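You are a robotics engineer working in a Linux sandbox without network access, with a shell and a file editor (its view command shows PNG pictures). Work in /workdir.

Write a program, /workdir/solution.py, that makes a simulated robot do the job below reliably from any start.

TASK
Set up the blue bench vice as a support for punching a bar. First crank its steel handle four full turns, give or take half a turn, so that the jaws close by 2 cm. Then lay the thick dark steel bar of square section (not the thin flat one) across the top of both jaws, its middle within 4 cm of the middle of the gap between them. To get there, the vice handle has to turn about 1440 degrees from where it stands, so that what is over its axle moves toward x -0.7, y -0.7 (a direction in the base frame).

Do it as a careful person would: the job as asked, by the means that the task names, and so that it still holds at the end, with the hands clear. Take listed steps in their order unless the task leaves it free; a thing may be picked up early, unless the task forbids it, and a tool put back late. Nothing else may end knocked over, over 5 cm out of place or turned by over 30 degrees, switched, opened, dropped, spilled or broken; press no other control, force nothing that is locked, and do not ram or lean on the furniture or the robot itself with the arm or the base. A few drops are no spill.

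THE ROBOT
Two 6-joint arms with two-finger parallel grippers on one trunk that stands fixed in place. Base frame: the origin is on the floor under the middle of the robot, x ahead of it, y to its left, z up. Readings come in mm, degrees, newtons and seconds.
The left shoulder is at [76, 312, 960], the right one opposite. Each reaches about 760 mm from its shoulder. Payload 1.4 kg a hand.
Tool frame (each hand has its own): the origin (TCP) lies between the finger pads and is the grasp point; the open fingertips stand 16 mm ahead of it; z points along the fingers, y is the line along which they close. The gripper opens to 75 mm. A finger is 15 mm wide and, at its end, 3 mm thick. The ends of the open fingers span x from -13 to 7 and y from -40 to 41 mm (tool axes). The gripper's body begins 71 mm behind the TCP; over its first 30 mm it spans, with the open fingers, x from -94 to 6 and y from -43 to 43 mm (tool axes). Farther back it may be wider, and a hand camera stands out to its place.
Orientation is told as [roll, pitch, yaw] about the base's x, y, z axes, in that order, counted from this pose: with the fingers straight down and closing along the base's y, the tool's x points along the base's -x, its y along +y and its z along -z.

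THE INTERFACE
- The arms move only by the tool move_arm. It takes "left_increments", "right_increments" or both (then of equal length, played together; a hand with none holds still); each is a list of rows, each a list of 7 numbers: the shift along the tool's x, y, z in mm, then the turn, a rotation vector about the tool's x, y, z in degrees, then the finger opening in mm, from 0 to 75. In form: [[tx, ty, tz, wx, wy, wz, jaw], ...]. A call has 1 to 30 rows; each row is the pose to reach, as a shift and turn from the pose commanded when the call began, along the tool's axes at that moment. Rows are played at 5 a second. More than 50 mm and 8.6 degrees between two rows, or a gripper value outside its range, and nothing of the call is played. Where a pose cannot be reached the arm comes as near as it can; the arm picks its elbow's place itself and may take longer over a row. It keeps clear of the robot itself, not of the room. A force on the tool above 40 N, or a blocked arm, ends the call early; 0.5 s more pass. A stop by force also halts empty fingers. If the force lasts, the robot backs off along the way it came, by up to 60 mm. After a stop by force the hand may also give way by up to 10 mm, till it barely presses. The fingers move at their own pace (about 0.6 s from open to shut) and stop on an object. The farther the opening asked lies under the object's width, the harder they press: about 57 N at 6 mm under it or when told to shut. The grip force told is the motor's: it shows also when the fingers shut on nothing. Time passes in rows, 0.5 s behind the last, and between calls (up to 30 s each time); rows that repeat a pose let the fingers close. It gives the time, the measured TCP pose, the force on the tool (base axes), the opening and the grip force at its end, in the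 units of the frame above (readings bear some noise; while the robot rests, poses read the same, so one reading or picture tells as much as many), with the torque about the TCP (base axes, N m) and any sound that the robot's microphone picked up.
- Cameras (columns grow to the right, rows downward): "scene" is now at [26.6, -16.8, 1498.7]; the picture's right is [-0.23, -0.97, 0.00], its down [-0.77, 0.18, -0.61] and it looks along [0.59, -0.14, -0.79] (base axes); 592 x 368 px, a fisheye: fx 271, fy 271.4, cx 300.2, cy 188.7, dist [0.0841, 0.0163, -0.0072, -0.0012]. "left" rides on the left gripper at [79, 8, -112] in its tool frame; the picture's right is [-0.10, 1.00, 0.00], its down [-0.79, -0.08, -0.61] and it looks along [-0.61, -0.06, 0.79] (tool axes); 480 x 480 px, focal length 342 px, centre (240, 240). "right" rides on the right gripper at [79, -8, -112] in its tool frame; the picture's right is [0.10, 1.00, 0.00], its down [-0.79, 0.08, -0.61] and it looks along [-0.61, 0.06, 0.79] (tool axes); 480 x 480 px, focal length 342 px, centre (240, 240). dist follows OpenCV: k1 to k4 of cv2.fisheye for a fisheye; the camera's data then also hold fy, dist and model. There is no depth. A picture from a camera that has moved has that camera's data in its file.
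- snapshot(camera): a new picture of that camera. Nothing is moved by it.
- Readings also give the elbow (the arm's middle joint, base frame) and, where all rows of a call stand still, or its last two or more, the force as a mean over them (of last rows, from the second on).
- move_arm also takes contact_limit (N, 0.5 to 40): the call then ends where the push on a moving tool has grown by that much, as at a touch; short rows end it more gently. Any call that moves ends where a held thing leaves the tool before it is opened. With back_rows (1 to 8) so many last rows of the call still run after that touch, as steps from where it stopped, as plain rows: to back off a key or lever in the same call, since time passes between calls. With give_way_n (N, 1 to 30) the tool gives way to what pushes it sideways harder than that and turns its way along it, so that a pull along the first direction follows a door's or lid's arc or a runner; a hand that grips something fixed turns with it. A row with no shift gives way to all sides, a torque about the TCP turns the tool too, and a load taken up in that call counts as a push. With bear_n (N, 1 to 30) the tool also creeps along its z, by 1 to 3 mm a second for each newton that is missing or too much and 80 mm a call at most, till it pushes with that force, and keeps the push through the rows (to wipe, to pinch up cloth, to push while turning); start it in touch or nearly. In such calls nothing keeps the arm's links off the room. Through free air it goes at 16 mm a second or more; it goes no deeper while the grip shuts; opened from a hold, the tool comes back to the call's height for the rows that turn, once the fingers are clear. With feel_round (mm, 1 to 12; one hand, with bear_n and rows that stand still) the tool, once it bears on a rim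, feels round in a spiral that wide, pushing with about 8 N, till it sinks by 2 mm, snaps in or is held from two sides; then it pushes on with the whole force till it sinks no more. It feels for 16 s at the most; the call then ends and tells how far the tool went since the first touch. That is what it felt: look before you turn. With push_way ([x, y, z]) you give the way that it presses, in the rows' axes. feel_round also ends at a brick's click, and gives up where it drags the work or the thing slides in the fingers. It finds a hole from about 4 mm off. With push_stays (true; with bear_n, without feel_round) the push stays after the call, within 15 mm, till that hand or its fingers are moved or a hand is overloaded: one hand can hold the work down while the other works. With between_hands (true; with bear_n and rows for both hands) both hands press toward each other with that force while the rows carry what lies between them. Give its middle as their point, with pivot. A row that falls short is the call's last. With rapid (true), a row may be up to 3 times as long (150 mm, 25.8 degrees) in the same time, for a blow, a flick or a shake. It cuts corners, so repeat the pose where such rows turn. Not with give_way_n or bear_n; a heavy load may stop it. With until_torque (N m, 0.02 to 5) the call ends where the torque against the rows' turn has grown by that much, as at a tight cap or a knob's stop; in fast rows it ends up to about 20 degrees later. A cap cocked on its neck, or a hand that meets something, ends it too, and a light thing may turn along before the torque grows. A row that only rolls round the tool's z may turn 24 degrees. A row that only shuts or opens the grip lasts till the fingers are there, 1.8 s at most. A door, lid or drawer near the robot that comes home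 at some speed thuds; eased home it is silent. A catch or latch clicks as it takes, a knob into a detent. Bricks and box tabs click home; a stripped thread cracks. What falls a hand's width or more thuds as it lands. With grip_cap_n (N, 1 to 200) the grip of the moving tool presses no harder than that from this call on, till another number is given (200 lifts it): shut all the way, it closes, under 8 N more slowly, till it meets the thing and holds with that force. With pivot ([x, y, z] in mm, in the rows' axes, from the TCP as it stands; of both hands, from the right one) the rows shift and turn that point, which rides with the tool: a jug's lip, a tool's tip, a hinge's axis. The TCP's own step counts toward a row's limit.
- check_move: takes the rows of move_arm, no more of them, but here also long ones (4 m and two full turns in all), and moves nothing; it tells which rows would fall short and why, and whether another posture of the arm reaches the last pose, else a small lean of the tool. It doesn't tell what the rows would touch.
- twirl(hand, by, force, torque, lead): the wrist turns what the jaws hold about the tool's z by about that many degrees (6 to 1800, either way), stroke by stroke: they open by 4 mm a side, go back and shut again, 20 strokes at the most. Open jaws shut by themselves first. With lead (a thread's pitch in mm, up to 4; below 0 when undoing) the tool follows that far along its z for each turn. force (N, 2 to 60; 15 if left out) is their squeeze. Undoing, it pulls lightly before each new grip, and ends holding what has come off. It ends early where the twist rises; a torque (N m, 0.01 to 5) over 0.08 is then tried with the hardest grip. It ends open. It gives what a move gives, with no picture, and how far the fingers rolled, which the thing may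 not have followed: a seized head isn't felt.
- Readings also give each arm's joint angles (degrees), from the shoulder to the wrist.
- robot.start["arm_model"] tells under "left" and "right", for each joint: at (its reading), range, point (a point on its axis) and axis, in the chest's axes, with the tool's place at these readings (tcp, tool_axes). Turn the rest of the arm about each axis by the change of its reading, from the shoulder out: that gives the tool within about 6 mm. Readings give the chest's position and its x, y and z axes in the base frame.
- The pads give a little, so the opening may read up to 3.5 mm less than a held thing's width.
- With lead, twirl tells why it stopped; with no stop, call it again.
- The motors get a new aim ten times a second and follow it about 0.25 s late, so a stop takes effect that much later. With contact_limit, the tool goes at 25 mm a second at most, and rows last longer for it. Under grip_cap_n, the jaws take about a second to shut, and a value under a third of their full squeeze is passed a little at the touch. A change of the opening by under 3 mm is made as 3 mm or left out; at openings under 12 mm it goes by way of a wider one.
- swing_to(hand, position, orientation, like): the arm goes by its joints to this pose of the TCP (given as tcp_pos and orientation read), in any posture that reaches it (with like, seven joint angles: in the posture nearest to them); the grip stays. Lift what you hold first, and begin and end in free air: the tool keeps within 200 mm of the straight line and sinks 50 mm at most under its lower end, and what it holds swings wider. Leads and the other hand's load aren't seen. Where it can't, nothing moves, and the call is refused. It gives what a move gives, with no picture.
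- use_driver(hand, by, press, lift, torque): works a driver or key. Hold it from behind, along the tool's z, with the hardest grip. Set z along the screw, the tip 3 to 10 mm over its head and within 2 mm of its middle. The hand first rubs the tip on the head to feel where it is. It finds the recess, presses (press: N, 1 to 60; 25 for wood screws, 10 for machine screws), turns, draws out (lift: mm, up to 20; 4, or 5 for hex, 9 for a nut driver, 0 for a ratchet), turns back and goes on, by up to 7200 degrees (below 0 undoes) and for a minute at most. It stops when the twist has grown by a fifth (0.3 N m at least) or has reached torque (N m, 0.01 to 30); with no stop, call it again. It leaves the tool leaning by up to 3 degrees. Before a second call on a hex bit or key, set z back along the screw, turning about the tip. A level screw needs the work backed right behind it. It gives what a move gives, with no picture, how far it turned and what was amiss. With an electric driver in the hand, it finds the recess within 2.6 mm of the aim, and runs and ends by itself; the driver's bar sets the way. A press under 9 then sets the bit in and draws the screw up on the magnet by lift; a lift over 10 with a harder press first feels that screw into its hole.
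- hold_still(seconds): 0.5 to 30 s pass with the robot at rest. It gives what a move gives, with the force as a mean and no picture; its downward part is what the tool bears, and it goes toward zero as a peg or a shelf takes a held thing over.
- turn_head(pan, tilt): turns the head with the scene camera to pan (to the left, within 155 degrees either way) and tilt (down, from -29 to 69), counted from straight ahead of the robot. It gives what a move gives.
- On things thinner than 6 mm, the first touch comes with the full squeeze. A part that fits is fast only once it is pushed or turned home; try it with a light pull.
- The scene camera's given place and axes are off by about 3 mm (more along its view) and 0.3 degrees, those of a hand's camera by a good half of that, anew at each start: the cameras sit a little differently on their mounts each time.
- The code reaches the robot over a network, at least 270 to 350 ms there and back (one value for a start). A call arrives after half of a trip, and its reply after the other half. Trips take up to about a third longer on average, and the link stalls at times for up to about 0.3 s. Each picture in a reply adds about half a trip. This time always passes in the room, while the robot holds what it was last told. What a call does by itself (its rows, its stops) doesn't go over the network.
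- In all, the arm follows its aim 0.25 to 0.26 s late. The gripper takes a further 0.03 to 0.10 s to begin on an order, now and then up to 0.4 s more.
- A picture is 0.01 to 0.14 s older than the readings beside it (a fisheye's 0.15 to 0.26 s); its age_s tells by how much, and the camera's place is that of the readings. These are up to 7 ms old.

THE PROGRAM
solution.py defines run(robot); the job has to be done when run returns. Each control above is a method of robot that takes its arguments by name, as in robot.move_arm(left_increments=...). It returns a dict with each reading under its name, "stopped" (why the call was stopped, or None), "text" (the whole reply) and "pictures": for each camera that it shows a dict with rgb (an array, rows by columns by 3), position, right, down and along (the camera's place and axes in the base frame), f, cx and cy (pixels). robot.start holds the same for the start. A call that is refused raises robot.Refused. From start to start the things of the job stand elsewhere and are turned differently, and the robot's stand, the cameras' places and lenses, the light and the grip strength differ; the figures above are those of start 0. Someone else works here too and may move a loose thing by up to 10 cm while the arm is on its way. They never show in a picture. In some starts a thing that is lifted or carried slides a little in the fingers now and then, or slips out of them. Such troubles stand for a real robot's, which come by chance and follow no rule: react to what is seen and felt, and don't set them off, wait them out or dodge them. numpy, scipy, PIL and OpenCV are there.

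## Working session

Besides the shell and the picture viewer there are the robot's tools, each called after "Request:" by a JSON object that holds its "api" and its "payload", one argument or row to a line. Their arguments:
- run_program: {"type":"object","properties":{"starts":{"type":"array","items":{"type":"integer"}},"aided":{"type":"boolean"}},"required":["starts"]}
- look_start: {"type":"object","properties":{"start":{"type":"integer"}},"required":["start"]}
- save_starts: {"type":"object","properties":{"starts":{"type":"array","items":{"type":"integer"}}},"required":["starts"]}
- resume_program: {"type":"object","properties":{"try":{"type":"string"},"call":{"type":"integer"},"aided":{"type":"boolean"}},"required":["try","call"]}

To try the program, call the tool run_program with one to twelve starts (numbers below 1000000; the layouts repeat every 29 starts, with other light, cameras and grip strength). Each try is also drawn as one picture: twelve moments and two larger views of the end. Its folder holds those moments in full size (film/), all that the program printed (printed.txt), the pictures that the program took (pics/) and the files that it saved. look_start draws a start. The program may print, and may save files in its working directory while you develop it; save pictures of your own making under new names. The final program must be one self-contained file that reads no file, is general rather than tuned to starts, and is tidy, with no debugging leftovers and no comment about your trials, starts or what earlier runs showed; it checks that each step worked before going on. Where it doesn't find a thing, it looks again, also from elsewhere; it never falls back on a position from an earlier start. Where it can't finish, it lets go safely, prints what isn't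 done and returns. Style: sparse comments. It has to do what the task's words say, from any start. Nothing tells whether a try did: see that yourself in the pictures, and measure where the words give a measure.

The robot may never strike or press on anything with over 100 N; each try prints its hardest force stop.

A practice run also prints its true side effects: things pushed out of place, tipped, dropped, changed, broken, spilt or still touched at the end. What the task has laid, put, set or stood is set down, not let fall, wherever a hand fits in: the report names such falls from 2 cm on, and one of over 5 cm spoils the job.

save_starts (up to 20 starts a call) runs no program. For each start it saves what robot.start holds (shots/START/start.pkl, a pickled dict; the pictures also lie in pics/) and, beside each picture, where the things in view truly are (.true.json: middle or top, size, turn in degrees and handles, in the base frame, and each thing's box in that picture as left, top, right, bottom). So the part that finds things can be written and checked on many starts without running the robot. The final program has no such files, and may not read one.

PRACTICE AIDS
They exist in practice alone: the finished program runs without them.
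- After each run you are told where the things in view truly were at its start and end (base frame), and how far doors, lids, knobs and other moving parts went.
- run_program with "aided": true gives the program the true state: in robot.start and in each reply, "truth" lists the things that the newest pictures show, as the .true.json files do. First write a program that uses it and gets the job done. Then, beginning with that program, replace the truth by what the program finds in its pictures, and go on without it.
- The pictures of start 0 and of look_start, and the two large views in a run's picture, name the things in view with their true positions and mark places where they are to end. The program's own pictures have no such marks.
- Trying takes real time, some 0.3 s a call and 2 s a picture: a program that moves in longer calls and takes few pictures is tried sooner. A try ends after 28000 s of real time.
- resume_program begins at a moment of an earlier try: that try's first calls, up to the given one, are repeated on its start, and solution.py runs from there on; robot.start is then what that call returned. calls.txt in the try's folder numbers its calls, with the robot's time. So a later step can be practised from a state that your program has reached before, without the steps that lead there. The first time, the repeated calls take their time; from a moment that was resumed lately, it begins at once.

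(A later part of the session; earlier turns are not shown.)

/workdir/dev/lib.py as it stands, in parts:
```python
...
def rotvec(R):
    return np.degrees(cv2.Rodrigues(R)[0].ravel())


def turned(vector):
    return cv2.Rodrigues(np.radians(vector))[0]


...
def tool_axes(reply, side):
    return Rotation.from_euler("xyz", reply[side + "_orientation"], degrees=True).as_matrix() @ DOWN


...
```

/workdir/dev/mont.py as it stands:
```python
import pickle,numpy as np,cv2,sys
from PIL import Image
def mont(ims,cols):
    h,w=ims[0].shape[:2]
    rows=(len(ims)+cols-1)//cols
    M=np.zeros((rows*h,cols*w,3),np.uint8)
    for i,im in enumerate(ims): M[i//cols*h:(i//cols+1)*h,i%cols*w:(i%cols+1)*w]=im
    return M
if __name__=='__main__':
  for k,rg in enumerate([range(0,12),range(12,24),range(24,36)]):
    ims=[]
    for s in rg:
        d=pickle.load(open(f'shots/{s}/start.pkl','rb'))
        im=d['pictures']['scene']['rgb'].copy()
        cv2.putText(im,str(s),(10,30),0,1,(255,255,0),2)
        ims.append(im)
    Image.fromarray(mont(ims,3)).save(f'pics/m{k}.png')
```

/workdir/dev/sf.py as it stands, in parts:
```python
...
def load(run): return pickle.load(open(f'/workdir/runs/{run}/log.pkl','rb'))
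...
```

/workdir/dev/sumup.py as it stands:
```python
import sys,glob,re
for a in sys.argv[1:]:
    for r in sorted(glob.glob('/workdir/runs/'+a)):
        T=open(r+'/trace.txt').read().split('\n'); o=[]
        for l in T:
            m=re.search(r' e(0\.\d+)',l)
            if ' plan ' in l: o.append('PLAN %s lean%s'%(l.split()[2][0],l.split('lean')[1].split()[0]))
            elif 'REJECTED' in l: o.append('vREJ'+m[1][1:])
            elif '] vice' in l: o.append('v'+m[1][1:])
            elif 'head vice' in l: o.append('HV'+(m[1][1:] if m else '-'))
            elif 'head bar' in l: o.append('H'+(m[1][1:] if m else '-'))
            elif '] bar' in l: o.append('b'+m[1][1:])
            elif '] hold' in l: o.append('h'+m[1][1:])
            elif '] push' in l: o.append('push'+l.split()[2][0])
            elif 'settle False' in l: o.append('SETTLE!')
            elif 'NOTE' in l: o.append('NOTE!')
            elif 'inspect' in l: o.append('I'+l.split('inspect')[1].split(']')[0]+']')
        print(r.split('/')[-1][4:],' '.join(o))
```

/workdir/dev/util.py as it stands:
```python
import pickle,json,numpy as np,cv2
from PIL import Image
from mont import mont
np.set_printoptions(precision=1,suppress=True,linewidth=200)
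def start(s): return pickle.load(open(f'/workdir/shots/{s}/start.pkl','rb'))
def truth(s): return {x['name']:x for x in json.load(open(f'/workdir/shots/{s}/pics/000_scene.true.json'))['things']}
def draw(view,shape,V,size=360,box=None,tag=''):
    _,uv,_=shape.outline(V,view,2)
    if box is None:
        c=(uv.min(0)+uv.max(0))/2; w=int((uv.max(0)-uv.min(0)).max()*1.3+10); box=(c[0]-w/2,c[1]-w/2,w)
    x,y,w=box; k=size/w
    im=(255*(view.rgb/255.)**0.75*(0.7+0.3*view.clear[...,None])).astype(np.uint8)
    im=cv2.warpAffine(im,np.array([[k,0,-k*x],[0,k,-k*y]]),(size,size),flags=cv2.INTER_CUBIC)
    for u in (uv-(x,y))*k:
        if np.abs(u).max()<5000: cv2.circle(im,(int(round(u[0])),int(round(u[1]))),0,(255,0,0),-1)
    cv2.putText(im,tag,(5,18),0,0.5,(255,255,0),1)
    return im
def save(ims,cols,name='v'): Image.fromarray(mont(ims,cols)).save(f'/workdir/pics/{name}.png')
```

Request:
{"api": "run_program", "payload": {
  "starts": [58,59,61,63,65,70,73,74,75,76],
  "aided": true
}}

```text
start 58: the program ran to its end; ended at 253 s after 127 calls; force stops 0; side effects: none; picture: runs/015_start58/film.png
truly, at the start (base frame, mm): vice handle middle [549.0, 172.0, 810.0], turned to -0.0 degrees (shut 0.0, open 2448.0); square steel bar middle [507.0, -153.0, 771.0], turned 62.0 degrees; vice jaw middle [610.0, 111.0, 825.0], slid to -0.0 (shut 0.0, open 34.0)
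truly, at the end (base frame, mm): vice handle middle [564.0, 158.0, 810.0], turned to 1441.6 degrees (shut 0.0, open 2448.0); square steel bar middle [623.0, 103.0, 899.0], turned -46.0 degrees; vice jaw middle [624.0, 97.0, 825.0], slid to 20.0 (shut 0.0, open 34.0); work gloves middle [375.0, 730.0, 973.0], turned 35.0 degrees; top tool cabinet drawer middle [218.0, 784.0, 872.0], slid to 0.0 (shut 0.0, open 375.0); second tool cabinet drawer middle [218.0, 784.0, 779.0], slid to 0.0 (shut 0.0, open 375.0)
truly, parts that move: vice handle turns from 0 (shut) to 2448 (open) degrees: -0 at the start, -0 to 1441.6 on the way, 1441.6 at the end; vice jaw slides from 0 (shut) to 34 (open) mm: -0 at the start, -0 to 20 on the way, 20 at the end; top tool cabinet drawer slides from 0 (shut) to 375 (open) mm: 0 at the start, 0 to 0 on the way, 0 at the end; second tool cabinet drawer slides from 0 (shut) to 375 (open) mm: 0 at the start, 0 to 0 on the way, 0 at the end
FAULT slip 
FAULT slip at [ 489.2 -137.9  855.4]
Trying again: the right arm was stopped on its way
Done: the jaws are closed by 4 turns and the bar lies across them.

start 59: the program ran to its end; ended at 195 s after 102 calls; force stops 0; side effects: none; picture: runs/015_start59/film.png
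truly, at the start (base frame, mm): vice handle middle [550.0, 172.0, 810.0], turned to -0.0 degrees (shut 0.0, open 2448.0); square steel bar middle [552.0, -24.0, 771.0], turned 153.0 degrees; vice jaw middle [610.0, 111.0, 825.0], slid to -0.0 (shut 0.0, open 34.0)
truly, at the end (base frame, mm): vice handle middle [564.0, 158.0, 810.0], turned to 1440.7 degrees (shut 0.0, open 2448.0); square steel bar middle [620.0, 105.0, 899.0], turned 134.0 degrees; vice jaw middle [624.0, 97.0, 825.0], slid to 20.0 (shut 0.0, open 34.0); work gloves middle [375.0, 729.0, 973.0], turned 35.0 degrees; top tool cabinet drawer middle [219.0, 784.0, 872.0], slid to 0.0 (shut 0.0, open 375.0); second tool cabinet drawer middle [219.0, 784.0, 779.0], slid to 0.0 (shut 0.0, open 375.0)
truly, parts that move: vice handle turns from 0 (shut) to 2448 (open) degrees: -0 at the start, -0 to 1440.7 on the way, 1440.7 at the end; vice jaw slides from 0 (shut) to 34 (open) mm: -0 at the start, -0 to 20 on the way, 20 at the end; top tool cabinet drawer slides from 0 (shut) to 375 (open) mm: 0 at the start, 0 to 0 on the way, 0 at the end; second tool cabinet drawer slides from 0 (shut) to 375 (open) mm: 0 at the start, 0 to 0 on the way, 0 at the end
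FAULT slip 
Done: the jaws are closed by 4 turns and the bar lies across them.

start 61: the program ran to its end; ended at 226 s after 113 calls; force stops 0; side effects: none; picture: runs/015_start61/film.png
truly, at the start (base frame, mm): vice handle middle [549.0, 172.0, 810.0], turned to -0.0 degrees (shut 0.0, open 2448.0); square steel bar middle [575.0, -40.0, 771.0], turned -65.0 degrees; vice jaw middle [610.0, 111.0, 825.0], slid to -0.0 (shut 0.0, open 34.0)
truly, at the end (base frame, mm): vice handle middle [564.0, 158.0, 810.0], turned to 1436.0 degrees (shut 0.0, open 2448.0); square steel bar middle [619.0, 104.0, 899.0], turned -46.0 degrees; vice jaw middle [624.0, 97.0, 825.0], slid to 19.9 (shut 0.0, open 34.0); work gloves middle [375.0, 730.0, 973.0], turned 35.0 degrees; top tool cabinet drawer middle [218.0, 784.0, 872.0], slid to 0.0 (shut 0.0, open 375.0); second tool cabinet drawer middle [218.0, 784.0, 779.0], slid to 0.0 (shut 0.0, open 375.0)
truly, parts that move: vice handle turns from 0 (shut) to 2448 (open) degrees: -0 at the start, -0 to 1436 on the way, 1436 at the end; vice jaw slides from 0 (shut) to 34 (open) mm: -0 at the start, -0 to 19.9 on the way, 19.9 at the end; top tool cabinet drawer slides from 0 (shut) to 375 (open) mm: 0 at the start, 0 to 0 on the way, 0 at the end; second tool cabinet drawer slides from 0 (shut) to 375 (open) mm: 0 at the start, 0 to 0 on the way, 0 at the end
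FAULT moved 
FAULT moved [-26.4 -86.5   0.    0. ]
Trying again: the bar is no longer where it was seen
Done: the jaws are closed by 4 turns and the bar lies across them.

start 63: the program ran to its end; ended at 224 s after 114 calls; force stops 0; side effects: none; picture: runs/015_start63/film.png
truly, at the start (base frame, mm): vice handle middle [549.0, 172.0, 810.0], turned to -0.0 degrees (shut 0.0, open 2448.0); square steel bar middle [543.0, -104.0, 771.0], turned -53.0 degrees; vice jaw middle [610.0, 111.0, 825.0], slid to -0.0 (shut 0.0, open 34.0); work gloves middle [375.0, 730.0, 973.0], turned 35.0 degrees; top tool cabinet drawer middle [218.0, 784.0, 872.0], slid to 0.0 (shut 0.0, open 375.0); second tool cabinet drawer middle [218.0, 784.0, 779.0], slid to 0.0 (shut 0.0, open 375.0); ear defenders middle [212.0, 919.0, 1001.0], turned -25.0 degrees; third tool cabinet drawer middle [218.0, 784.0, 685.0], slid to 0.0 (shut 0.0, open 375.0)
truly, at the end (base frame, mm): vice handle middle [564.0, 158.0, 810.0], turned to 1440.6 degrees (shut 0.0, open 2448.0); square steel bar middle [624.0, 103.0, 899.0], turned -44.0 degrees; vice jaw middle [624.0, 97.0, 825.0], slid to 20.0 (shut 0.0, open 34.0); work gloves middle [375.0, 730.0, 973.0], turned 35.0 degrees; top tool cabinet drawer middle [218.0, 784.0, 872.0], slid to 0.0 (shut 0.0, open 375.0); second tool cabinet drawer middle [218.0, 784.0, 779.0], slid to 0.0 (shut 0.0, open 375.0)
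truly, parts that move: vice handle turns from 0 (shut) to 2448 (open) degrees: -0 at the start, -0 to 1440.6 on the way, 1440.6 at the end; vice jaw slides from 0 (shut) to 34 (open) mm: -0 at the start, -0 to 20 on the way, 20 at the end; top tool cabinet drawer slides from 0 (shut) to 375 (open) mm: 0 at the start, 0 to 0 on the way, 0 at the end; second tool cabinet drawer slides from 0 (shut) to 375 (open) mm: 0 at the start, 0 to 0 on the way, 0 at the end; third tool cabinet drawer slides from 0 (shut) to 375 (open) mm: 0 at the start, 0 to 0 on the way, 0 at the end
FAULT moved 
FAULT moved [ 68.9 -31.3   0.    0. ]
Trying again: the bar is no longer under the hand
Done: the jaws are closed by 4 turns and the bar lies across them.

start 65: the program ran to its end; ended at 226 s after 114 calls; force stops 0; side effects: none; picture: runs/015_start65/film.png
truly, at the start (base frame, mm): vice handle middle [585.0, 137.0, 810.0], turned to -0.0 degrees (shut 0.0, open 2448.0); square steel bar middle [511.0, -179.0, 771.0], turned -30.0 degrees; vice jaw middle [646.0, 76.0, 825.0], slid to -0.0 (shut 0.0, open 34.0); work gloves middle [410.0, 694.0, 973.0], turned 35.0 degrees; top tool cabinet drawer middle [254.0, 749.0, 872.0], slid to 0.0 (shut 0.0, open 375.0); second tool cabinet drawer middle [254.0, 749.0, 779.0], slid to 0.0 (shut 0.0, open 375.0); ear defenders middle [247.0, 884.0, 1001.0], turned -25.0 degrees; third tool cabinet drawer middle [254.0, 749.0, 685.0], slid to 0.0 (shut 0.0, open 375.0)
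truly, at the end (base frame, mm): vice handle middle [599.0, 122.0, 810.0], turned to 1444.7 degrees (shut 0.0, open 2448.0); square steel bar middle [663.0, 67.0, 899.0], turned -44.0 degrees; vice jaw middle [660.0, 62.0, 825.0], slid to 20.1 (shut 0.0, open 34.0); work gloves middle [410.0, 694.0, 973.0], turned 35.0 degrees; top tool cabinet drawer middle [254.0, 749.0, 872.0], slid to 0.0 (shut 0.0, open 375.0); ear defenders middle [247.0, 884.0, 1001.0], turned -25.0 degrees; second tool cabinet drawer middle [254.0, 749.0, 779.0], slid to 0.0 (shut 0.0, open 375.0)
truly, parts that move: vice handle turns from 0 (shut) to 2448 (open) degrees: -0 at the start, -0 to 1444.7 on the way, 1444.7 at the end; vice jaw slides from 0 (shut) to 34 (open) mm: -0 at the start, -0 to 20.1 on the way, 20.1 at the end; top tool cabinet drawer slides from 0 (shut) to 375 (open) mm: 0 at the start, 0 to 0 on the way, 0 at the end; second tool cabinet drawer slides from 0 (shut) to 375 (open) mm: 0 at the start, 0 to 0 on the way, 0 at the end; third tool cabinet drawer slides from 0 (shut) to 375 (open) mm: 0 at the start, 0 to 0 on the way, 0 at the end
FAULT moved 
FAULT moved [ 17.2 -88.    0.    0. ]
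Trying again: the bar is no longer under the hand
Done: the jaws are closed by 4 turns and the bar lies across them.

start 70: the program ran to its end; ended at 294 s after 154 calls; force stops 0; side effects: none; picture: runs/015_start70/film.png
truly, at the start (base frame, mm): vice handle middle [479.0, 172.0, 810.0], turned to -0.0 degrees (shut 0.0, open 2448.0); square steel bar middle [442.0, -112.0, 771.0], turned 88.0 degrees; vice jaw middle [540.0, 111.0, 825.0], slid to -0.0 (shut 0.0, open 34.0); work gloves middle [304.0, 729.0, 973.0], turned 35.0 degrees; top tool cabinet drawer middle [148.0, 784.0, 872.0], slid to 0.0 (shut 0.0, open 375.0); second tool cabinet drawer middle [148.0, 784.0, 779.0], slid to 0.0 (shut 0.0, open 375.0); ear defenders middle [141.0, 919.0, 1001.0], turned -25.0 degrees; third tool cabinet drawer middle [148.0, 784.0, 685.0], slid to 0.0 (shut 0.0, open 375.0)
truly, at the end (base frame, mm): vice handle middle [493.0, 158.0, 810.0], turned to 1440.9 degrees (shut 0.0, open 2448.0); square steel bar middle [548.0, 103.0, 899.0], turned -46.0 degrees; vice jaw middle [554.0, 97.0, 825.0], slid to 20.0 (shut 0.0, open 34.0); work gloves middle [304.0, 729.0, 973.0], turned 35.0 degrees; top tool cabinet drawer middle [148.0, 784.0, 872.0], slid to 0.0 (shut 0.0, open 375.0); ear defenders middle [141.0, 919.0, 1001.0], turned -25.0 degrees; second tool cabinet drawer middle [148.0, 784.0, 779.0], slid to 0.0 (shut 0.0, open 375.0)
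truly, parts that move: vice handle turns from 0 (shut) to 2448 (open) degrees: -0 at the start, -0 to 1440.9 on the way, 1440.9 at the end; vice jaw slides from 0 (shut) to 34 (open) mm: -0 at the start, -0 to 20 on the way, 20 at the end; top tool cabinet drawer slides from 0 (shut) to 375 (open) mm: 0 at the start, 0 to 0 on the way, 0 at the end; second tool cabinet drawer slides from 0 (shut) to 375 (open) mm: 0 at the start, 0 to 0 on the way, 0 at the end; third tool cabinet drawer slides from 0 (shut) to 375 (open) mm: 0 at the start, 0 to 0 on the way, 0 at the end
FAULT slip 
NOTE call 92 heard: thud
FAULT slip at [429.4 -38.4 975.7]
Trying again: the left arm was stopped on its way
Done: the jaws are closed by 4 turns and the bar lies across them.

start 73: the program ran to its end; ended at 326 s after 159 calls; force stops 0; side effects: none; picture: runs/015_start73/film.png
truly, at the start (base frame, mm): vice handle middle [549.0, 101.0, 810.0], turned to -0.0 degrees (shut 0.0, open 2448.0); square steel bar middle [534.0, -272.0, 771.0], turned -29.0 degrees; vice jaw middle [610.0, 41.0, 825.0], slid to -0.0 (shut 0.0, open 34.0); work gloves middle [375.0, 659.0, 973.0], turned 35.0 degrees; top tool cabinet drawer middle [218.0, 714.0, 872.0], slid to 0.0 (shut 0.0, open 375.0); second tool cabinet drawer middle [218.0, 714.0, 779.0], slid to 0.0 (shut 0.0, open 375.0); third tool cabinet drawer middle [218.0, 714.0, 685.0], slid to 0.0 (shut 0.0, open 375.0)
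truly, at the end (base frame, mm): vice handle middle [564.0, 87.0, 810.0], turned to 1445.2 degrees (shut 0.0, open 2448.0); square steel bar middle [620.0, 32.0, 899.0], turned -46.0 degrees; vice jaw middle [624.0, 26.0, 825.0], slid to 20.1 (shut 0.0, open 34.0); work gloves middle [375.0, 659.0, 973.0], turned 35.0 degrees; top tool cabinet drawer middle [218.0, 714.0, 872.0], slid to 0.0 (shut 0.0, open 375.0); second tool cabinet drawer middle [218.0, 714.0, 779.0], slid to 0.0 (shut 0.0, open 375.0)
truly, parts that move: vice handle turns from 0 (shut) to 2448 (open) degrees: -0 at the start, -0 to 1445.2 on the way, 1445.2 at the end; vice jaw slides from 0 (shut) to 34 (open) mm: -0 at the start, -0 to 20.1 on the way, 20.1 at the end; top tool cabinet drawer slides from 0 (shut) to 375 (open) mm: 0 at the start, 0 to 0 on the way, 0 at the end; second tool cabinet drawer slides from 0 (shut) to 375 (open) mm: 0 at the start, 0 to 0 on the way, 0 at the end; third tool cabinet drawer slides from 0 (shut) to 375 (open) mm: 0 at the start, 0 to 0 on the way, 0 at the end
FAULT moved 
NOTE call 37 stopped in row 3 (left hand): the arm was blocked (hand on something outside); the commanded pose is now the measured one
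FAULT moved [64.3 33.6  0.   0. ]
Trying again: the bar is no longer where it was seen
Done: the jaws are closed by 4 turns and the bar lies across them.

start 74: the program ran to its end; ended at 280 s after 144 calls; force stops 0; side effects: none; picture: runs/015_start74/film.png
truly, at the start (base frame, mm): vice handle middle [585.0, 137.0, 810.0], turned to -0.0 degrees (shut 0.0, open 2448.0); square steel bar middle [588.0, -160.0, 771.0], turned -15.0 degrees; vice jaw middle [646.0, 76.0, 825.0], slid to -0.0 (shut 0.0, open 34.0)
truly, at the end (base frame, mm): vice handle middle [599.0, 123.0, 810.0], turned to 1437.9 degrees (shut 0.0, open 2448.0); square steel bar middle [656.0, 60.0, 899.0], turned -45.0 degrees; vice jaw middle [660.0, 62.0, 825.0], slid to 20.0 (shut 0.0, open 34.0); work gloves middle [410.0, 694.0, 973.0], turned 35.0 degrees; top tool cabinet drawer middle [254.0, 749.0, 872.0], slid to 0.0 (shut 0.0, open 375.0); second tool cabinet drawer middle [254.0, 749.0, 779.0], slid to 0.0 (shut 0.0, open 375.0)
truly, parts that move: vice handle turns from 0 (shut) to 2448 (open) degrees: -0 at the start, -0 to 1437.9 on the way, 1437.9 at the end; vice jaw slides from 0 (shut) to 34 (open) mm: -0 at the start, -0 to 20 on the way, 20 at the end; top tool cabinet drawer slides from 0 (shut) to 375 (open) mm: 0 at the start, 0 to 0 on the way, 0 at the end; second tool cabinet drawer slides from 0 (shut) to 375 (open) mm: 0 at the start, 0 to 0 on the way, 0 at the end
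FAULT moved 
FAULT moved [-50.9 -14.    0.    0. ]
Trying again: the bar is no longer where it was seen
Done: the jaws are closed by 4 turns and the bar lies across them.

start 75: the program ran to its end; ended at 253 s after 128 calls; force stops 0; side effects: none; picture: runs/015_start75/film.png
truly, at the start (base frame, mm): vice handle middle [550.0, 172.0, 810.0], turned to -0.0 degrees (shut 0.0, open 2448.0); square steel bar middle [572.0, -42.0, 771.0], turned -12.0 degrees; vice jaw middle [610.0, 111.0, 825.0], slid to -0.0 (shut 0.0, open 34.0); work gloves middle [375.0, 729.0, 973.0], turned 35.0 degrees; top tool cabinet drawer middle [219.0, 784.0, 872.0], slid to 0.0 (shut 0.0, open 375.0); second tool cabinet drawer middle [219.0, 784.0, 779.0], slid to 0.0 (shut 0.0, open 375.0); third tool cabinet drawer middle [219.0, 784.0, 685.0], slid to 0.0 (shut 0.0, open 375.0)
truly, at the end (base frame, mm): vice handle middle [564.0, 158.0, 810.0], turned to 1438.1 degrees (shut 0.0, open 2448.0); square steel bar middle [622.0, 100.0, 899.0], turned -47.0 degrees; vice jaw middle [624.0, 97.0, 825.0], slid to 20.0 (shut 0.0, open 34.0); work gloves middle [375.0, 729.0, 973.0], turned 35.0 degrees; top tool cabinet drawer middle [219.0, 784.0, 872.0], slid to 0.0 (shut 0.0, open 375.0); second tool cabinet drawer middle [219.0, 784.0, 779.0], slid to 0.0 (shut 0.0, open 375.0)
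truly, parts that move: vice handle turns from 0 (shut) to 2448 (open) degrees: -0 at the start, -0 to 1438.1 on the way, 1438.1 at the end; vice jaw slides from 0 (shut) to 34 (open) mm: -0 at the start, -0 to 20 on the way, 20 at the end; top tool cabinet drawer slides from 0 (shut) to 375 (open) mm: 0 at the start, 0 to 0 on the way, 0 at the end; second tool cabinet drawer slides from 0 (shut) to 375 (open) mm: 0 at the start, 0 to 0 on the way, 0 at the end; third tool cabinet drawer slides from 0 (shut) to 375 (open) mm: 0 at the start, 0 to 0 on the way, 0 at the end
FAULT slip 
NOTE call 90 stopped in row 10 (left hand): the arm was blocked; the commanded pose is now the measured one
NOTE call 91 heard: thud
FAULT slip at [569.6 -19.1 940.4]
Trying again: the left arm was stopped on its way
Done: the jaws are closed by 4 turns and the bar lies across them.

start 76: the program ran to its end; ended at 241 s after 126 calls; force stops 0; side effects: none; picture: runs/015_start76/film.png
truly, at the start (base frame, mm): vice handle middle [514.0, 137.0, 810.0], turned to -0.0 degrees (shut 0.0, open 2448.0); square steel bar middle [513.0, -223.0, 771.0], turned 117.0 degrees; vice jaw middle [575.0, 76.0, 825.0], slid to -0.0 (shut 0.0, open 34.0); work gloves middle [339.0, 694.0, 973.0], turned 35.0 degrees; top tool cabinet drawer middle [183.0, 749.0, 872.0], slid to 0.0 (shut 0.0, open 375.0); second tool cabinet drawer middle [183.0, 749.0, 779.0], slid to 0.0 (shut 0.0, open 375.0); ear defenders middle [176.0, 884.0, 1001.0], turned -25.0 degrees; third tool cabinet drawer middle [183.0, 749.0, 685.0], slid to 0.0 (shut 0.0, open 375.0)
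truly, at the end (base frame, mm): vice handle middle [528.0, 122.0, 810.0], turned to 1440.4 degrees (shut 0.0, open 2448.0); square steel bar middle [581.0, 70.0, 899.0], turned 134.0 degrees; vice jaw middle [589.0, 62.0, 825.0], slid to 20.0 (shut 0.0, open 34.0); work gloves middle [339.0, 694.0, 973.0], turned 35.0 degrees; top tool cabinet drawer middle [183.0, 749.0, 872.0], slid to 0.0 (shut 0.0, open 375.0); ear defenders middle [176.0, 884.0, 1001.0], turned -25.0 degrees; second tool cabinet drawer middle [183.0, 749.0, 779.0], slid to 0.0 (shut 0.0, open 375.0)
truly, parts that move: vice handle turns from 0 (shut) to 2448 (open) degrees: -0 at the start, -0 to 1440.4 on the way, 1440.4 at the end; vice jaw slides from 0 (shut) to 34 (open) mm: -0 at the start, -0 to 20 on the way, 20 at the end; top tool cabinet drawer slides from 0 (shut) to 375 (open) mm: 0 at the start, 0 to 0 on the way, 0 at the end; second tool cabinet drawer slides from 0 (shut) to 375 (open) mm: 0 at the start, 0 to 0 on the way, 0 at the end; third tool cabinet drawer slides from 0 (shut) to 375 (open) mm: 0 at the start, 0 to 0 on the way, 0 at the end
FAULT moved 
FAULT moved [-5.1 25.5  0.   0. ]
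Done: the jaws are closed by 4 turns and the bar lies across them.
```

```bash
cd /workdir && python dev/sumup.py '015*'; cat > dev/calls.py <<'E'
import pickle,numpy as np,sys
np.set_printoptions(precision=1,suppress=True,linewidth=200)
s,L,F=pickle.load(open(f'/workdir/runs/{sys.argv[1]}/log.pkl','rb')); side=sys.argv[2]
L=[l for l in L if l[0]!='miss']
for i in range(int(sys.argv[3])-1,int(sys.argv[4])):
    n,kw,r=L[i]
    if n=='move_arm': print(i+1,len(kw.get(side+'_increments',[])),r.get('time'),r.get(side+'_tcp_pos'),r.get(side+'_orientation'),r.get(side+'_force'),r.get(side+'_opening'),r.get(side+'_joint angles'),'STOP' if r.get('stopped') else '')
E
python dev/calls.py 015_start75 left 84 93; grep -A22 '^\[13\]\|^\[14\]' runs/015_start73/trace.txt | head -30;  python dev/calls.py 015_start73 left 30 39
```

```text
start58 HV.60 v.78 v.78 v.74 pushT v.76 v.77 H.41 H.73 PLAN r lean15 b.87 b.86 h.85 H.39 H.85 PLAN l lean45 v.77 b.89 b.89 h.90 h.92 b.85 v.79 I [632.2  96.3 897.7]
start59 HV.69 v.79 v.78 v.76 pushT v.77 v.78 H.42 H.88 PLAN l lean40 v.78 b.88 b.95 h.81 h.93 b.86 v.80 I [625.5 106.3 898.8]
start61 HV.58 v.79 v.79 v.76 pushT v.77 v.78 H.39 H.69 PLAN l lean45 v.79 b.40 b.31 H.38 H.69 PLAN l lean60 v.81 b.90 b.81 h.96 h.62 b.93 v.79 I [618.5 103.  900.5]
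start63 HV.61 v.79 v.78 v.75 pushT v.77 v.78 H.36 H.80 PLAN r lean30 b.38 b.77 b.77 H.38 H.80 PLAN l lean45 v.76 b.87 b.90 h.89 h.70 b.88 v.77 I [629.2 105.7 898.6]
start65 HV.60 v.79 v.77 v.76 pushT v.76 v.78 H.38 H.71 PLAN r lean15 b.60 b.48 H.38 H.71 PLAN l lean50 v.80 b.93 b.87 h.93 h.68 b.90 v.76 I [671.2  68.9 899.1]
start70 HV.63 v.75 v.78 v.74 pushT v.75 v.78 H.35 H.79 PLAN l lean30 v.79 b.90 b.87 h.93 NOTE! H.34 H.79 PLAN r lean15 b.87 b.86 h.68 h.85 H.37 H.85 PLAN l lean30 v.78 b.88 b.95 h.88 h.90 b.85 v.81 I [548.9 106.5 900.7]
start73 HV.65 v.77 v.76 v.76 NOTE! pushF v.74 v.75 v.77 pushT v.74 v.75 H.40 H.81 PLAN r lean25 b.36 b.18 H.40 H.81 PLAN r lean15 b.84 b.82 h.81 h.90 H.40 H.85 PLAN l lean45 v.79 b.89 b.85 h.92 h.66 b.91 v.77 I [626.9  34.7 899.4]
start74 HV.59 v.74 v.75 v.75 pushT v.75 v.76 H.44 H.69 PLAN l lean55 v.77 b.54 b.56 H.45 H.69 PLAN r lean25 b.84 b.86 h.79 h.81 H.46 H.79 PLAN l lean55 v.78 b.85 b.89 h.83 h.71 b.90 vREJ.73 b.89 vREJ.76 b.90 vREJ.77 H.57 H.54
start75 HV.68 v.77 v.77 v.76 pushT v.77 v.76 H.38 H.78 PLAN l lean45 v.77 b.89 b.95 h.91 NOTE! NOTE! H.40 H.72 PLAN l lean45 v.76 b.88 b.93 h.92 h.91 b.92 v.77 I [634.1 101.9 900.4]
start76 HV.58 v.76 v.78 v.77 pushT v.76 v.75 H.40 H.77 PLAN r lean15 b.88 b.80 h.80 h.84 H.38 H.82 PLAN l lean35 v.79 b.86 b.92 h.86 h.89 b.84 v.80 I [580.8  72.1 899.8]
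84 14 162.4 [555.5, -54.1, 806.2] [-5.7, -49.5, -8.8] [-4.7, 3.8, 2.2] 45.6 [38.8, 54.9, 0.0, 75.9, 1.7, 107.0, 19.8] 
85 4 164.1 [559.8, -51.7, 797.0] [-6.0, -49.8, -8.6] [-6.4, 4.6, 2.8] 45.6 [38.3, 56.3, 0.0, 75.8, -0.1, 106.6, 19.5] 
86 5 165.9 [556.4, -50.5, 796.0] [-5.2, -48.8, -9.3] [0.9, -0.1, -1.4] 45.6 [38.4, 56.1, 0.0, 75.7, 1.3, 106.6, 19.5] 
87 2 167.4 [555.7, -50.4, 796.0] [-4.9, -48.6, -9.5] [-0.2, -0.2, -0.6] 21.7 [38.4, 56.1, 0.0, 75.6, 1.8, 106.7, 19.5] 
88 12 170.6 [551.5, -48.1, 835.8] [-4.6, -47.5, -9.8] [-0.6, 0.5, -8.2] 21.7 [38.4, 51.5, 0.0, 73.8, 9.3, 106.3, 19.7] 
90 10 174.9 [544.5, -13.6, 933.9] [-4.7, -50.0, -15.8] [-1.3, 0.7, -3.6] 21.7 [34.8, 36.2, 0.0, 79.2, 15.2, 99.9, 12.3] STOP
91 3 176.6 [556.0, -21.4, 950.0] [-7.1, -54.5, -13.7] [0.5, -1.1, -2.1] 33.8 [34.9, 35.8, 0.0, 79.1, 10.9, 100.2, 12.3] 
92 2 178.1 [558.0, -22.0, 951.8] [-7.5, -55.1, -13.4] [0.4, 0.0, -2.0] 0.0 [34.8, 35.8, 0.0, 79.1, 10.3, 100.1, 12.3] 
93 4 179.8 [558.2, -23.7, 951.2] [-7.7, -55.3, -13.3] [0.1, 0.1, 1.1] 0.0 [34.9, 36.0, 0.0, 79.3, 9.7, 100.1, 12.3] 
[13] settle True miss [-0.1 -0.7 -0.6] [0.1 0.3 0.1] sag [ 0.4 -0.8 -2.5] [ 0.1  0.5 -0. ] err [-2.4  5.   6.9] [ 0.4 -1.2  0.4]
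[37] NOTE stopped in row 3 (left hand): the arm was blocked (hand on something outside); the commanded pose is now the measured one
[38] push False n 23 angle 537 miss min [ -4.6  -6.  -18.5] max [10.8 11.8 26.9] force [0.3 1.6] [3.4 9. ] [549.3, 7.6, [534.0, -272.0, 771.0], -29.0, 0]
[38] 
 [[480.4   4.6  -6.  -10.3   1.9   3.6 482.3]
 [496.3   5.2  -3.4  14.    1.6   4.7 495.3]
 [509.    4.8  -1.8  17.2   1.5   5.9 506.2]
 [521.3   4.6  -0.5  17.6   1.5   7.2 520.4]
 [534.3   3.8   1.6  16.9   1.6   8.4 536.3]
 [537.3  10.8   4.4  26.9   1.9   9.  549.3]]
[40] vice #4 [ -0.2  -0.2  -0.3   2.1  -0.4   0.9   7.6 549.5] e0.74 c0.43 s0.85 sc0.95 [549.3, 7.6, [534.0, -272.0, 771.0], -29.0, 0]
[42] vice #5 [ -0.2   0.1  -0.1   0.1  -0.5  -0.7   7.6 550.1] e0.75 c0.41 s0.85 sc0.95 [549.3, 7.6, [534.0, -272.0, 771.0], -29.0, 0]
[44] vice #6 [  0.5   0.5   0.5  -3.1  -0.8   0.5   7.9 548.7] e0.77 c0.43 s0.78 sc0.97 [549.3, 7.6, [534.0, -272.0, 771.0], -29.0, 0]
[48] settle True miss [0.4 0.  1.4] [-0.  -0.2 -0. ] sag [12.9 -4.7 12.2] [ 0.6  1.9 -0.1] err [-3.3  3.4  7.5] [ 0.5 -0.9  0.6]
[83] push True n 33 angle 1438 miss min [ -5.6 -15.4 -18.1] max [ 4.9 10.5 15.3] force [1.  2.3] [3.8 7.5] [1445.2, 20.1, [534.0, -272.0, 771.0], -29.0, 0]
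[85] vice #7 [  -0.2   -0.6   -0.5    3.4    1.     0.1   20.4 1445.9] e0.74 c0.43 s0.94 sc0.95 [1445.2, 20.1, [534.0, -272.0, 771.0], -29.0, 0]
[87] vice #8 [   0.     0.1   -0.    -1.6   -2.1   -0.    20.5 1446.4] e0.75 c0.41 s0.88 sc0.96 [1445.2, 20.1, [534.0, -272.0, 771.0], -29.0, 0]
[90] head bar #9 [568.3  10.4  -0.4] e0.40 c0.00 s1.00 sc0.40 [1445.2, 20.1, [534.0, -272.0, 771.0], -29.0, 0]
[90] head bar #10 [ 537.8 -270.4  -29.1] e0.81 c1.22 s1.00 sc1.11 [1445.2, 20.1, [534.0, -272.0, 771.0], -29.0, 0]
[90] FAULT moved [64.3 33.6  0.   0. ]
[91] plan right hold [-5.7  0.   7.1] lean 25 q [  9.   60.5   0.   60.1  39.2 105.1  35.4] 34.30700175934689 to [ 128. -170.  -39.] 0
[93] bar #11 [  -1.3  -11.2    7.2    9.8   23.4   10.7  597.7 -247.2  -33.5] e0.36 c0.98 s0.85 sc0.56 [1445.2, 20.1, [534.0, -272.0, 771.0], -29.0, 0]
[95] bar #12 [  -1.4   -1.4    0.2   -5.    14.2   12.5  604.3 -243.1  -28.3] e0.18 c0.49 s0.90 sc0.38 [1445.2, 20.1, [534.0, -272.0, 771.0], -29.0, 0]
30 3 67.6 [511.0, 56.7, 782.9] [-71.6, 10.0, 69.3] [-2.5, 0.8, 6.5] 0.0 [23.3, 58.0, 0.0, 127.5, -77.3, 89.3, 100.3] 
31 3 69.1 [535.0, 85.5, 747.8] [-67.5, 9.9, 67.5] [-4.1, 0.2, 5.2] 0.0 [16.6, 63.2, 0.0, 120.2, -71.0, 80.8, 97.0] 
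32 3 70.6 [567.3, 114.9, 747.8] [-63.6, 11.5, 66.0] [-14.5, 3.6, 3.1] 0.0 [10.3, 62.1, 0.0, 112.6, -57.5, 72.6, 94.0] 
33 3 72.1 [577.6, 124.8, 759.1] [-56.8, 13.8, 65.4] [-13.0, 3.1, 0.0] 0.0 [8.0, 57.5, 0.0, 108.2, -40.9, 68.7, 92.2] 
34 3 73.6 [584.4, 130.3, 769.6] [-53.3, 13.9, 67.2] [-14.1, 3.9, -2.0] 0.0 [7.6, 54.6, 0.0, 106.1, -32.5, 69.6, 91.7] 
35 3 75.1 [589.1, 134.0, 780.8] [-50.7, 12.9, 68.8] [-10.1, 3.3, -5.2] 0.0 [7.6, 52.0, 0.0, 104.5, -25.9, 71.3, 91.1] 
36 3 76.6 [591.9, 135.2, 793.6] [-48.8, 12.0, 70.1] [-7.3, 4.7, -6.5] 0.0 [7.9, 49.4, 0.0, 103.4, -20.5, 73.1, 90.9] 
37 3 78.6 [585.9, 138.1, 797.4] [-44.6, 10.0, 72.1] [-0.3, 0.1, -0.8] 0.0 [8.5, 46.7, 0.0, 102.9, -13.5, 76.4, 90.2] STOP
38 15 82.5 [481.5, 116.1, 827.3] [-66.8, 9.3, 69.0] [2.2, 0.3, -4.7] 0.0 [14.8, 40.3, 0.0, 142.1, -69.1, 80.7, 96.2] 
39 6 85.8 [450.1, 89.6, 901.2] [-28.6, 14.8, 78.3] [-3.3, 2.4, -2.9] 0.0 [19.4, 15.1, 0.0, 117.1, 17.0, 80.9, 104.0] 
```

```bash
cd /workdir && grep -h 'REJ\|head bar' runs/015_start74/trace.txt | cut -c1-130; grep -h ' bar #' runs/015_start63/trace.txt runs/015_start65/trace.txt runs/015_start74/trace.txt | grep -v head | cut -c1-150 | head -14; cat > dev/t_lag.py <<'E'
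from lib import *
from util import *
import glob,sys
out=[]
for r in sorted(glob.glob('/workdir/runs/'+sys.argv[1])):
    s,L,F=pickle.load(open(r+'/log.pkl','rb')); L=[l for l in L if l[0]!='miss']
    aim={x:(np.array(s[x+'_tcp_pos']),tool_axes(s,x)) for x in ('left','right')}; rows=[]
    for i,(n,kw,rp) in enumerate(L):
        if n!='move_arm': continue
        x='left' if 'left_increments' in kw else 'right'; row=np.array(kw[x+'_increments'][-1]); p,R=aim[x]
        aim[x]=p+R@row[:3],R@turned(row[3:6]); m=np.array(rp[x+'_tcp_pos']),tool_axes(rp,x)
        rows.append((i+1,np.linalg.norm(aim[x][0]-m[0]),np.linalg.norm(rotvec(aim[x][1]@m[1].T)),row[6]==0 and rp[x+'_opening']<5,rp[x+'_opening']>15 and row[6]==0,bool(rp['stopped'])))
        if rp['stopped']: aim[x]=m
    A=np.array(rows,float); c,h=A[A[:,3]>0],A[A[:,4]>0]
    print(r[-11:],'crank max %.0f mm %.0f deg'%tuple(c[:,1:3].max(0)),' carry max %.0f mm %.0f deg'%tuple(h[:,1:3].max(0)),' stops',A[A[:,5]>0][:,:3].tolist())
E
cd dev; python t_lag.py '01[35]*'
```

```text
[73] head bar #6 [593.7  48.3  -1.2] e0.44 c0.00 s1.00 sc0.44 [1437.9, 20.0, [588.0, -160.0, 771.0], -15.0, 0]
[73] head bar #7 [ 588.5 -154.6  -14.6] e0.69 c1.21 s1.00 sc0.99 [1437.9, 20.0, [588.0, -160.0, 771.0], -15.0, 0]
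[85] head bar #11 [591.1  49.1  -1. ] e0.45 c0.00 s1.00 sc0.44 [1437.9, 20.0, [588.0, -160.0, 771.0], -15.0, 0]
[85] head bar #12 [ 588.7 -154.4  -14.4] e0.69 c1.24 s1.00 sc0.99 [1437.9, 20.0, [588.0, -160.0, 771.0], -15.0, 0]
[108] head bar #17 [595.5  48.7  -0.7] e0.46 c0.00 s1.00 sc0.46 [1437.9, 20.0, [487.0, -173.0, 771.0], -18.0, 0]
[108] head bar #18 [ 488.  -169.2  -17.9] e0.79 c1.28 s1.00 sc1.08 [1437.9, 20.0, [487.0, -173.0, 771.0], -18.0, 0]
[137] vice REJECTED #25 [   0.8   -0.1    1.1    1.9   -8.3    1.2   20.2 1438.5] e0.73 c0.33 s0.26 sc0.90 [1437.9, 20.0, [656.0, 
[139] vice REJECTED #27 [   0.6   -0.1    0.4    3.    -8.7    1.6   20.2 1438.5] e0.76 c0.36 s0.31 sc0.94 [1437.9, 20.0, [656.0, 
[141] vice REJECTED #29 [  -0.1   -0.9    0.7    3.   -11.9   -2.3   20.1 1438.5] e0.77 c0.32 s0.25 sc0.93 [1437.9, 20.0, [656.0, 
[144] head bar #30 [657.2  64.6 -44.5] e0.57 c0.00 s1.00 sc0.57 [1437.9, 20.0, [656.0, 60.0, 899.0], -45.0, 0]
[144] head bar #31 [ 270.5 -356.3  -44.4] e0.54 c1.19 s1.00 sc0.83 [1437.9, 20.0, [656.0, 60.0, 899.0], -45.0, 0]
[75] bar #8 [ -11.     5.9    4.7   15.    15.4   20.8  607.8 -138.7  125.5] e0.38 c1.38 s0.93 sc0.59 [1440.6, 20.0, [543.0, -104.0, 771.0], -53.0, 0]
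[77] bar #9 [  -1.9   -1.1    0.5   34.2  -10.    -5.9  599.3 -127.5  127.7] e0.77 c1.16 s0.61 sc0.99 [1440.6, 20.0, [543.0, -104.0, 771.0], -53.0, 0]
[81] bar #10 [  -3.9    3.9   -0.2    7.3   -6.2   -5.   586.3 -116.5  128.5] e0.77 c0.99 s0.66 sc0.98 [1440.6, 20.0, [543.0, -104.0, 771.0], -53.0, 0
[91] bar #14 [ -0.1  -0.8  -0.5   1.1  -0.9  -2.1 544.7 -99.8 127.6] e0.87 c1.63 s1.00 sc1.16 [1440.6, 20.0, [543.0, -104.0, 771.0], -53.0, 0]
[95] bar #15 [ -0.2   0.1   0.   -0.3  -0.4  -1.7 545.3 -99.  127.1] e0.90 c1.44 s0.86 sc1.20 [1440.6, 20.0, [543.0, -104.0, 771.0], -53.0, 0]
[113] bar #18 [  0.2   0.7  -0.4  -4.1   1.6  -1.1 623.3 110.1 -44. ] e0.88 c0.00 s1.00 sc0.88 [1440.6, 20.0, [624.0, 103.0, 899.0], -44.0, 0]
[75] bar #8 [ -16.9   11.3   -0.6    1.1  -22.7  -13.9  530.8 -256.1  -32.4] e0.60 c1.01 s0.65 sc0.76 [1444.7, 20.1, [511.0, -179.0, 771.0], -30.0, 0]
[80] bar #9 [  -2.6   -1.4   -0.1   -1.    -2.5   -6.7  532.5 -251.6  -32.1] e0.48 c0.24 s0.86 sc0.60 [1444.7, 20.1, [511.0, -179.0, 771.0], -30.0, 0]
[90] bar #13 [   0.2    3.    -0.8    0.5   -5.7   -5.3  513.8 -175.7  -30.2] e0.93 c1.53 s1.00 sc1.22 [1444.7, 20.1, [511.0, -179.0, 771.0], -30.0, 0
[94] bar #14 [   0.3   -0.2   -0.1   -0.6    0.3   -1.1  514.8 -176.2  -29.7] e0.87 c1.48 s1.00 sc1.17 [1444.7, 20.1, [511.0, -179.0, 771.0], -30.0, 0
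[113] bar #17 [  0.4   1.4  -0.6  -1.7  -1.5  -0.5 664.5  72.2 -44.4] e0.90 c0.00 s1.00 sc0.90 [1444.7, 20.1, [663.0, 67.0, 899.0], -44.0, 0]
[77] bar #9 [   2.8   -5.7   -2.   -18.8  -12.3   -4.1  545.9 -163.1  -16.6] e0.54 c0.62 s0.88 sc0.76 [1437.9, 20.0, [588.0, -160.0, 771.0], -15.0, 0]
[79] bar #10 [   0.7    0.5   -3.1  -28.2   -6.8   -1.3  550.1 -165.5  -15.7] e0.56 c0.65 s0.95 sc0.77 [1437.9, 20.0, [588.0, -160.0, 771.0], -15.0, 0
[87] bar #13 [  -3.4   -2.2    2.2    1.7    7.     2.5  587.9 -157.5  -15.7] e0.84 c1.70 s1.00 sc1.13 [1437.9, 20.0, [588.0, -160.0, 771.0], -15.0, 0
013_start60 crank max 63 mm 12 deg  carry max 43 mm 6 deg  stops []
013_start62 crank max 72 mm 13 deg  carry max 57 mm 8 deg  stops []
013_start64 crank max 57 mm 10 deg  carry max 53 mm 8 deg  stops []
013_start66 crank max 64 mm 12 deg  carry max 56 mm 8 deg  stops []
013_start67 crank max 62 mm 10 deg  carry max 73 mm 10 deg  stops []
013_start68 crank max 24 mm 4 deg  carry max 37 mm 4 deg  stops []
013_start69 crank max 72 mm 11 deg  carry max 71 mm 10 deg  stops []
013_start71 crank max 74 mm 13 deg  carry max 60 mm 9 deg  stops []
013_start72 crank max 28 mm 4 deg  carry max 21 mm 4 deg  stops [[84.0, 16.980544541573867, 2.089738229413013]]
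013_start77 crank max 51 mm 8 deg  carry max 82 mm 11 deg  stops []
013_start83 crank max 58 mm 10 deg  carry max 62 mm 9 deg  stops []
013_start85 crank max 23 mm 5 deg  carry max 31 mm 5 deg  stops []
015_start58 crank max 79 mm 14 deg  carry max 60 mm 8 deg  stops []
015_start59 crank max 77 mm 13 deg  carry max 62 mm 9 deg  stops []
015_start61 crank max 80 mm 14 deg  carry max 77 mm 11 deg  stops []
015_start63 crank max 70 mm 12 deg  carry max 70 mm 10 deg  stops []
015_start65 crank max 84 mm 14 deg  carry max 76 mm 10 deg  stops []
015_start70 crank max 49 mm 9 deg  carry max 48 mm 7 deg  stops []
015_start73 crank max 118 mm 20 deg  carry max 53 mm 7 deg  stops [[37.0, 117.51373596940651, 20.194141448608185]]
015_start74 crank max 62 mm 10 deg  carry max 75 mm 11 deg  stops []
015_start75 crank max 49 mm 8 deg  carry max 112 mm 18 deg  stops [[90.0, 111.75565229075436, 18.00232981751177]]
015_start76 crank max 63 mm 11 deg  carry max 58 mm 8 deg  stops []
```

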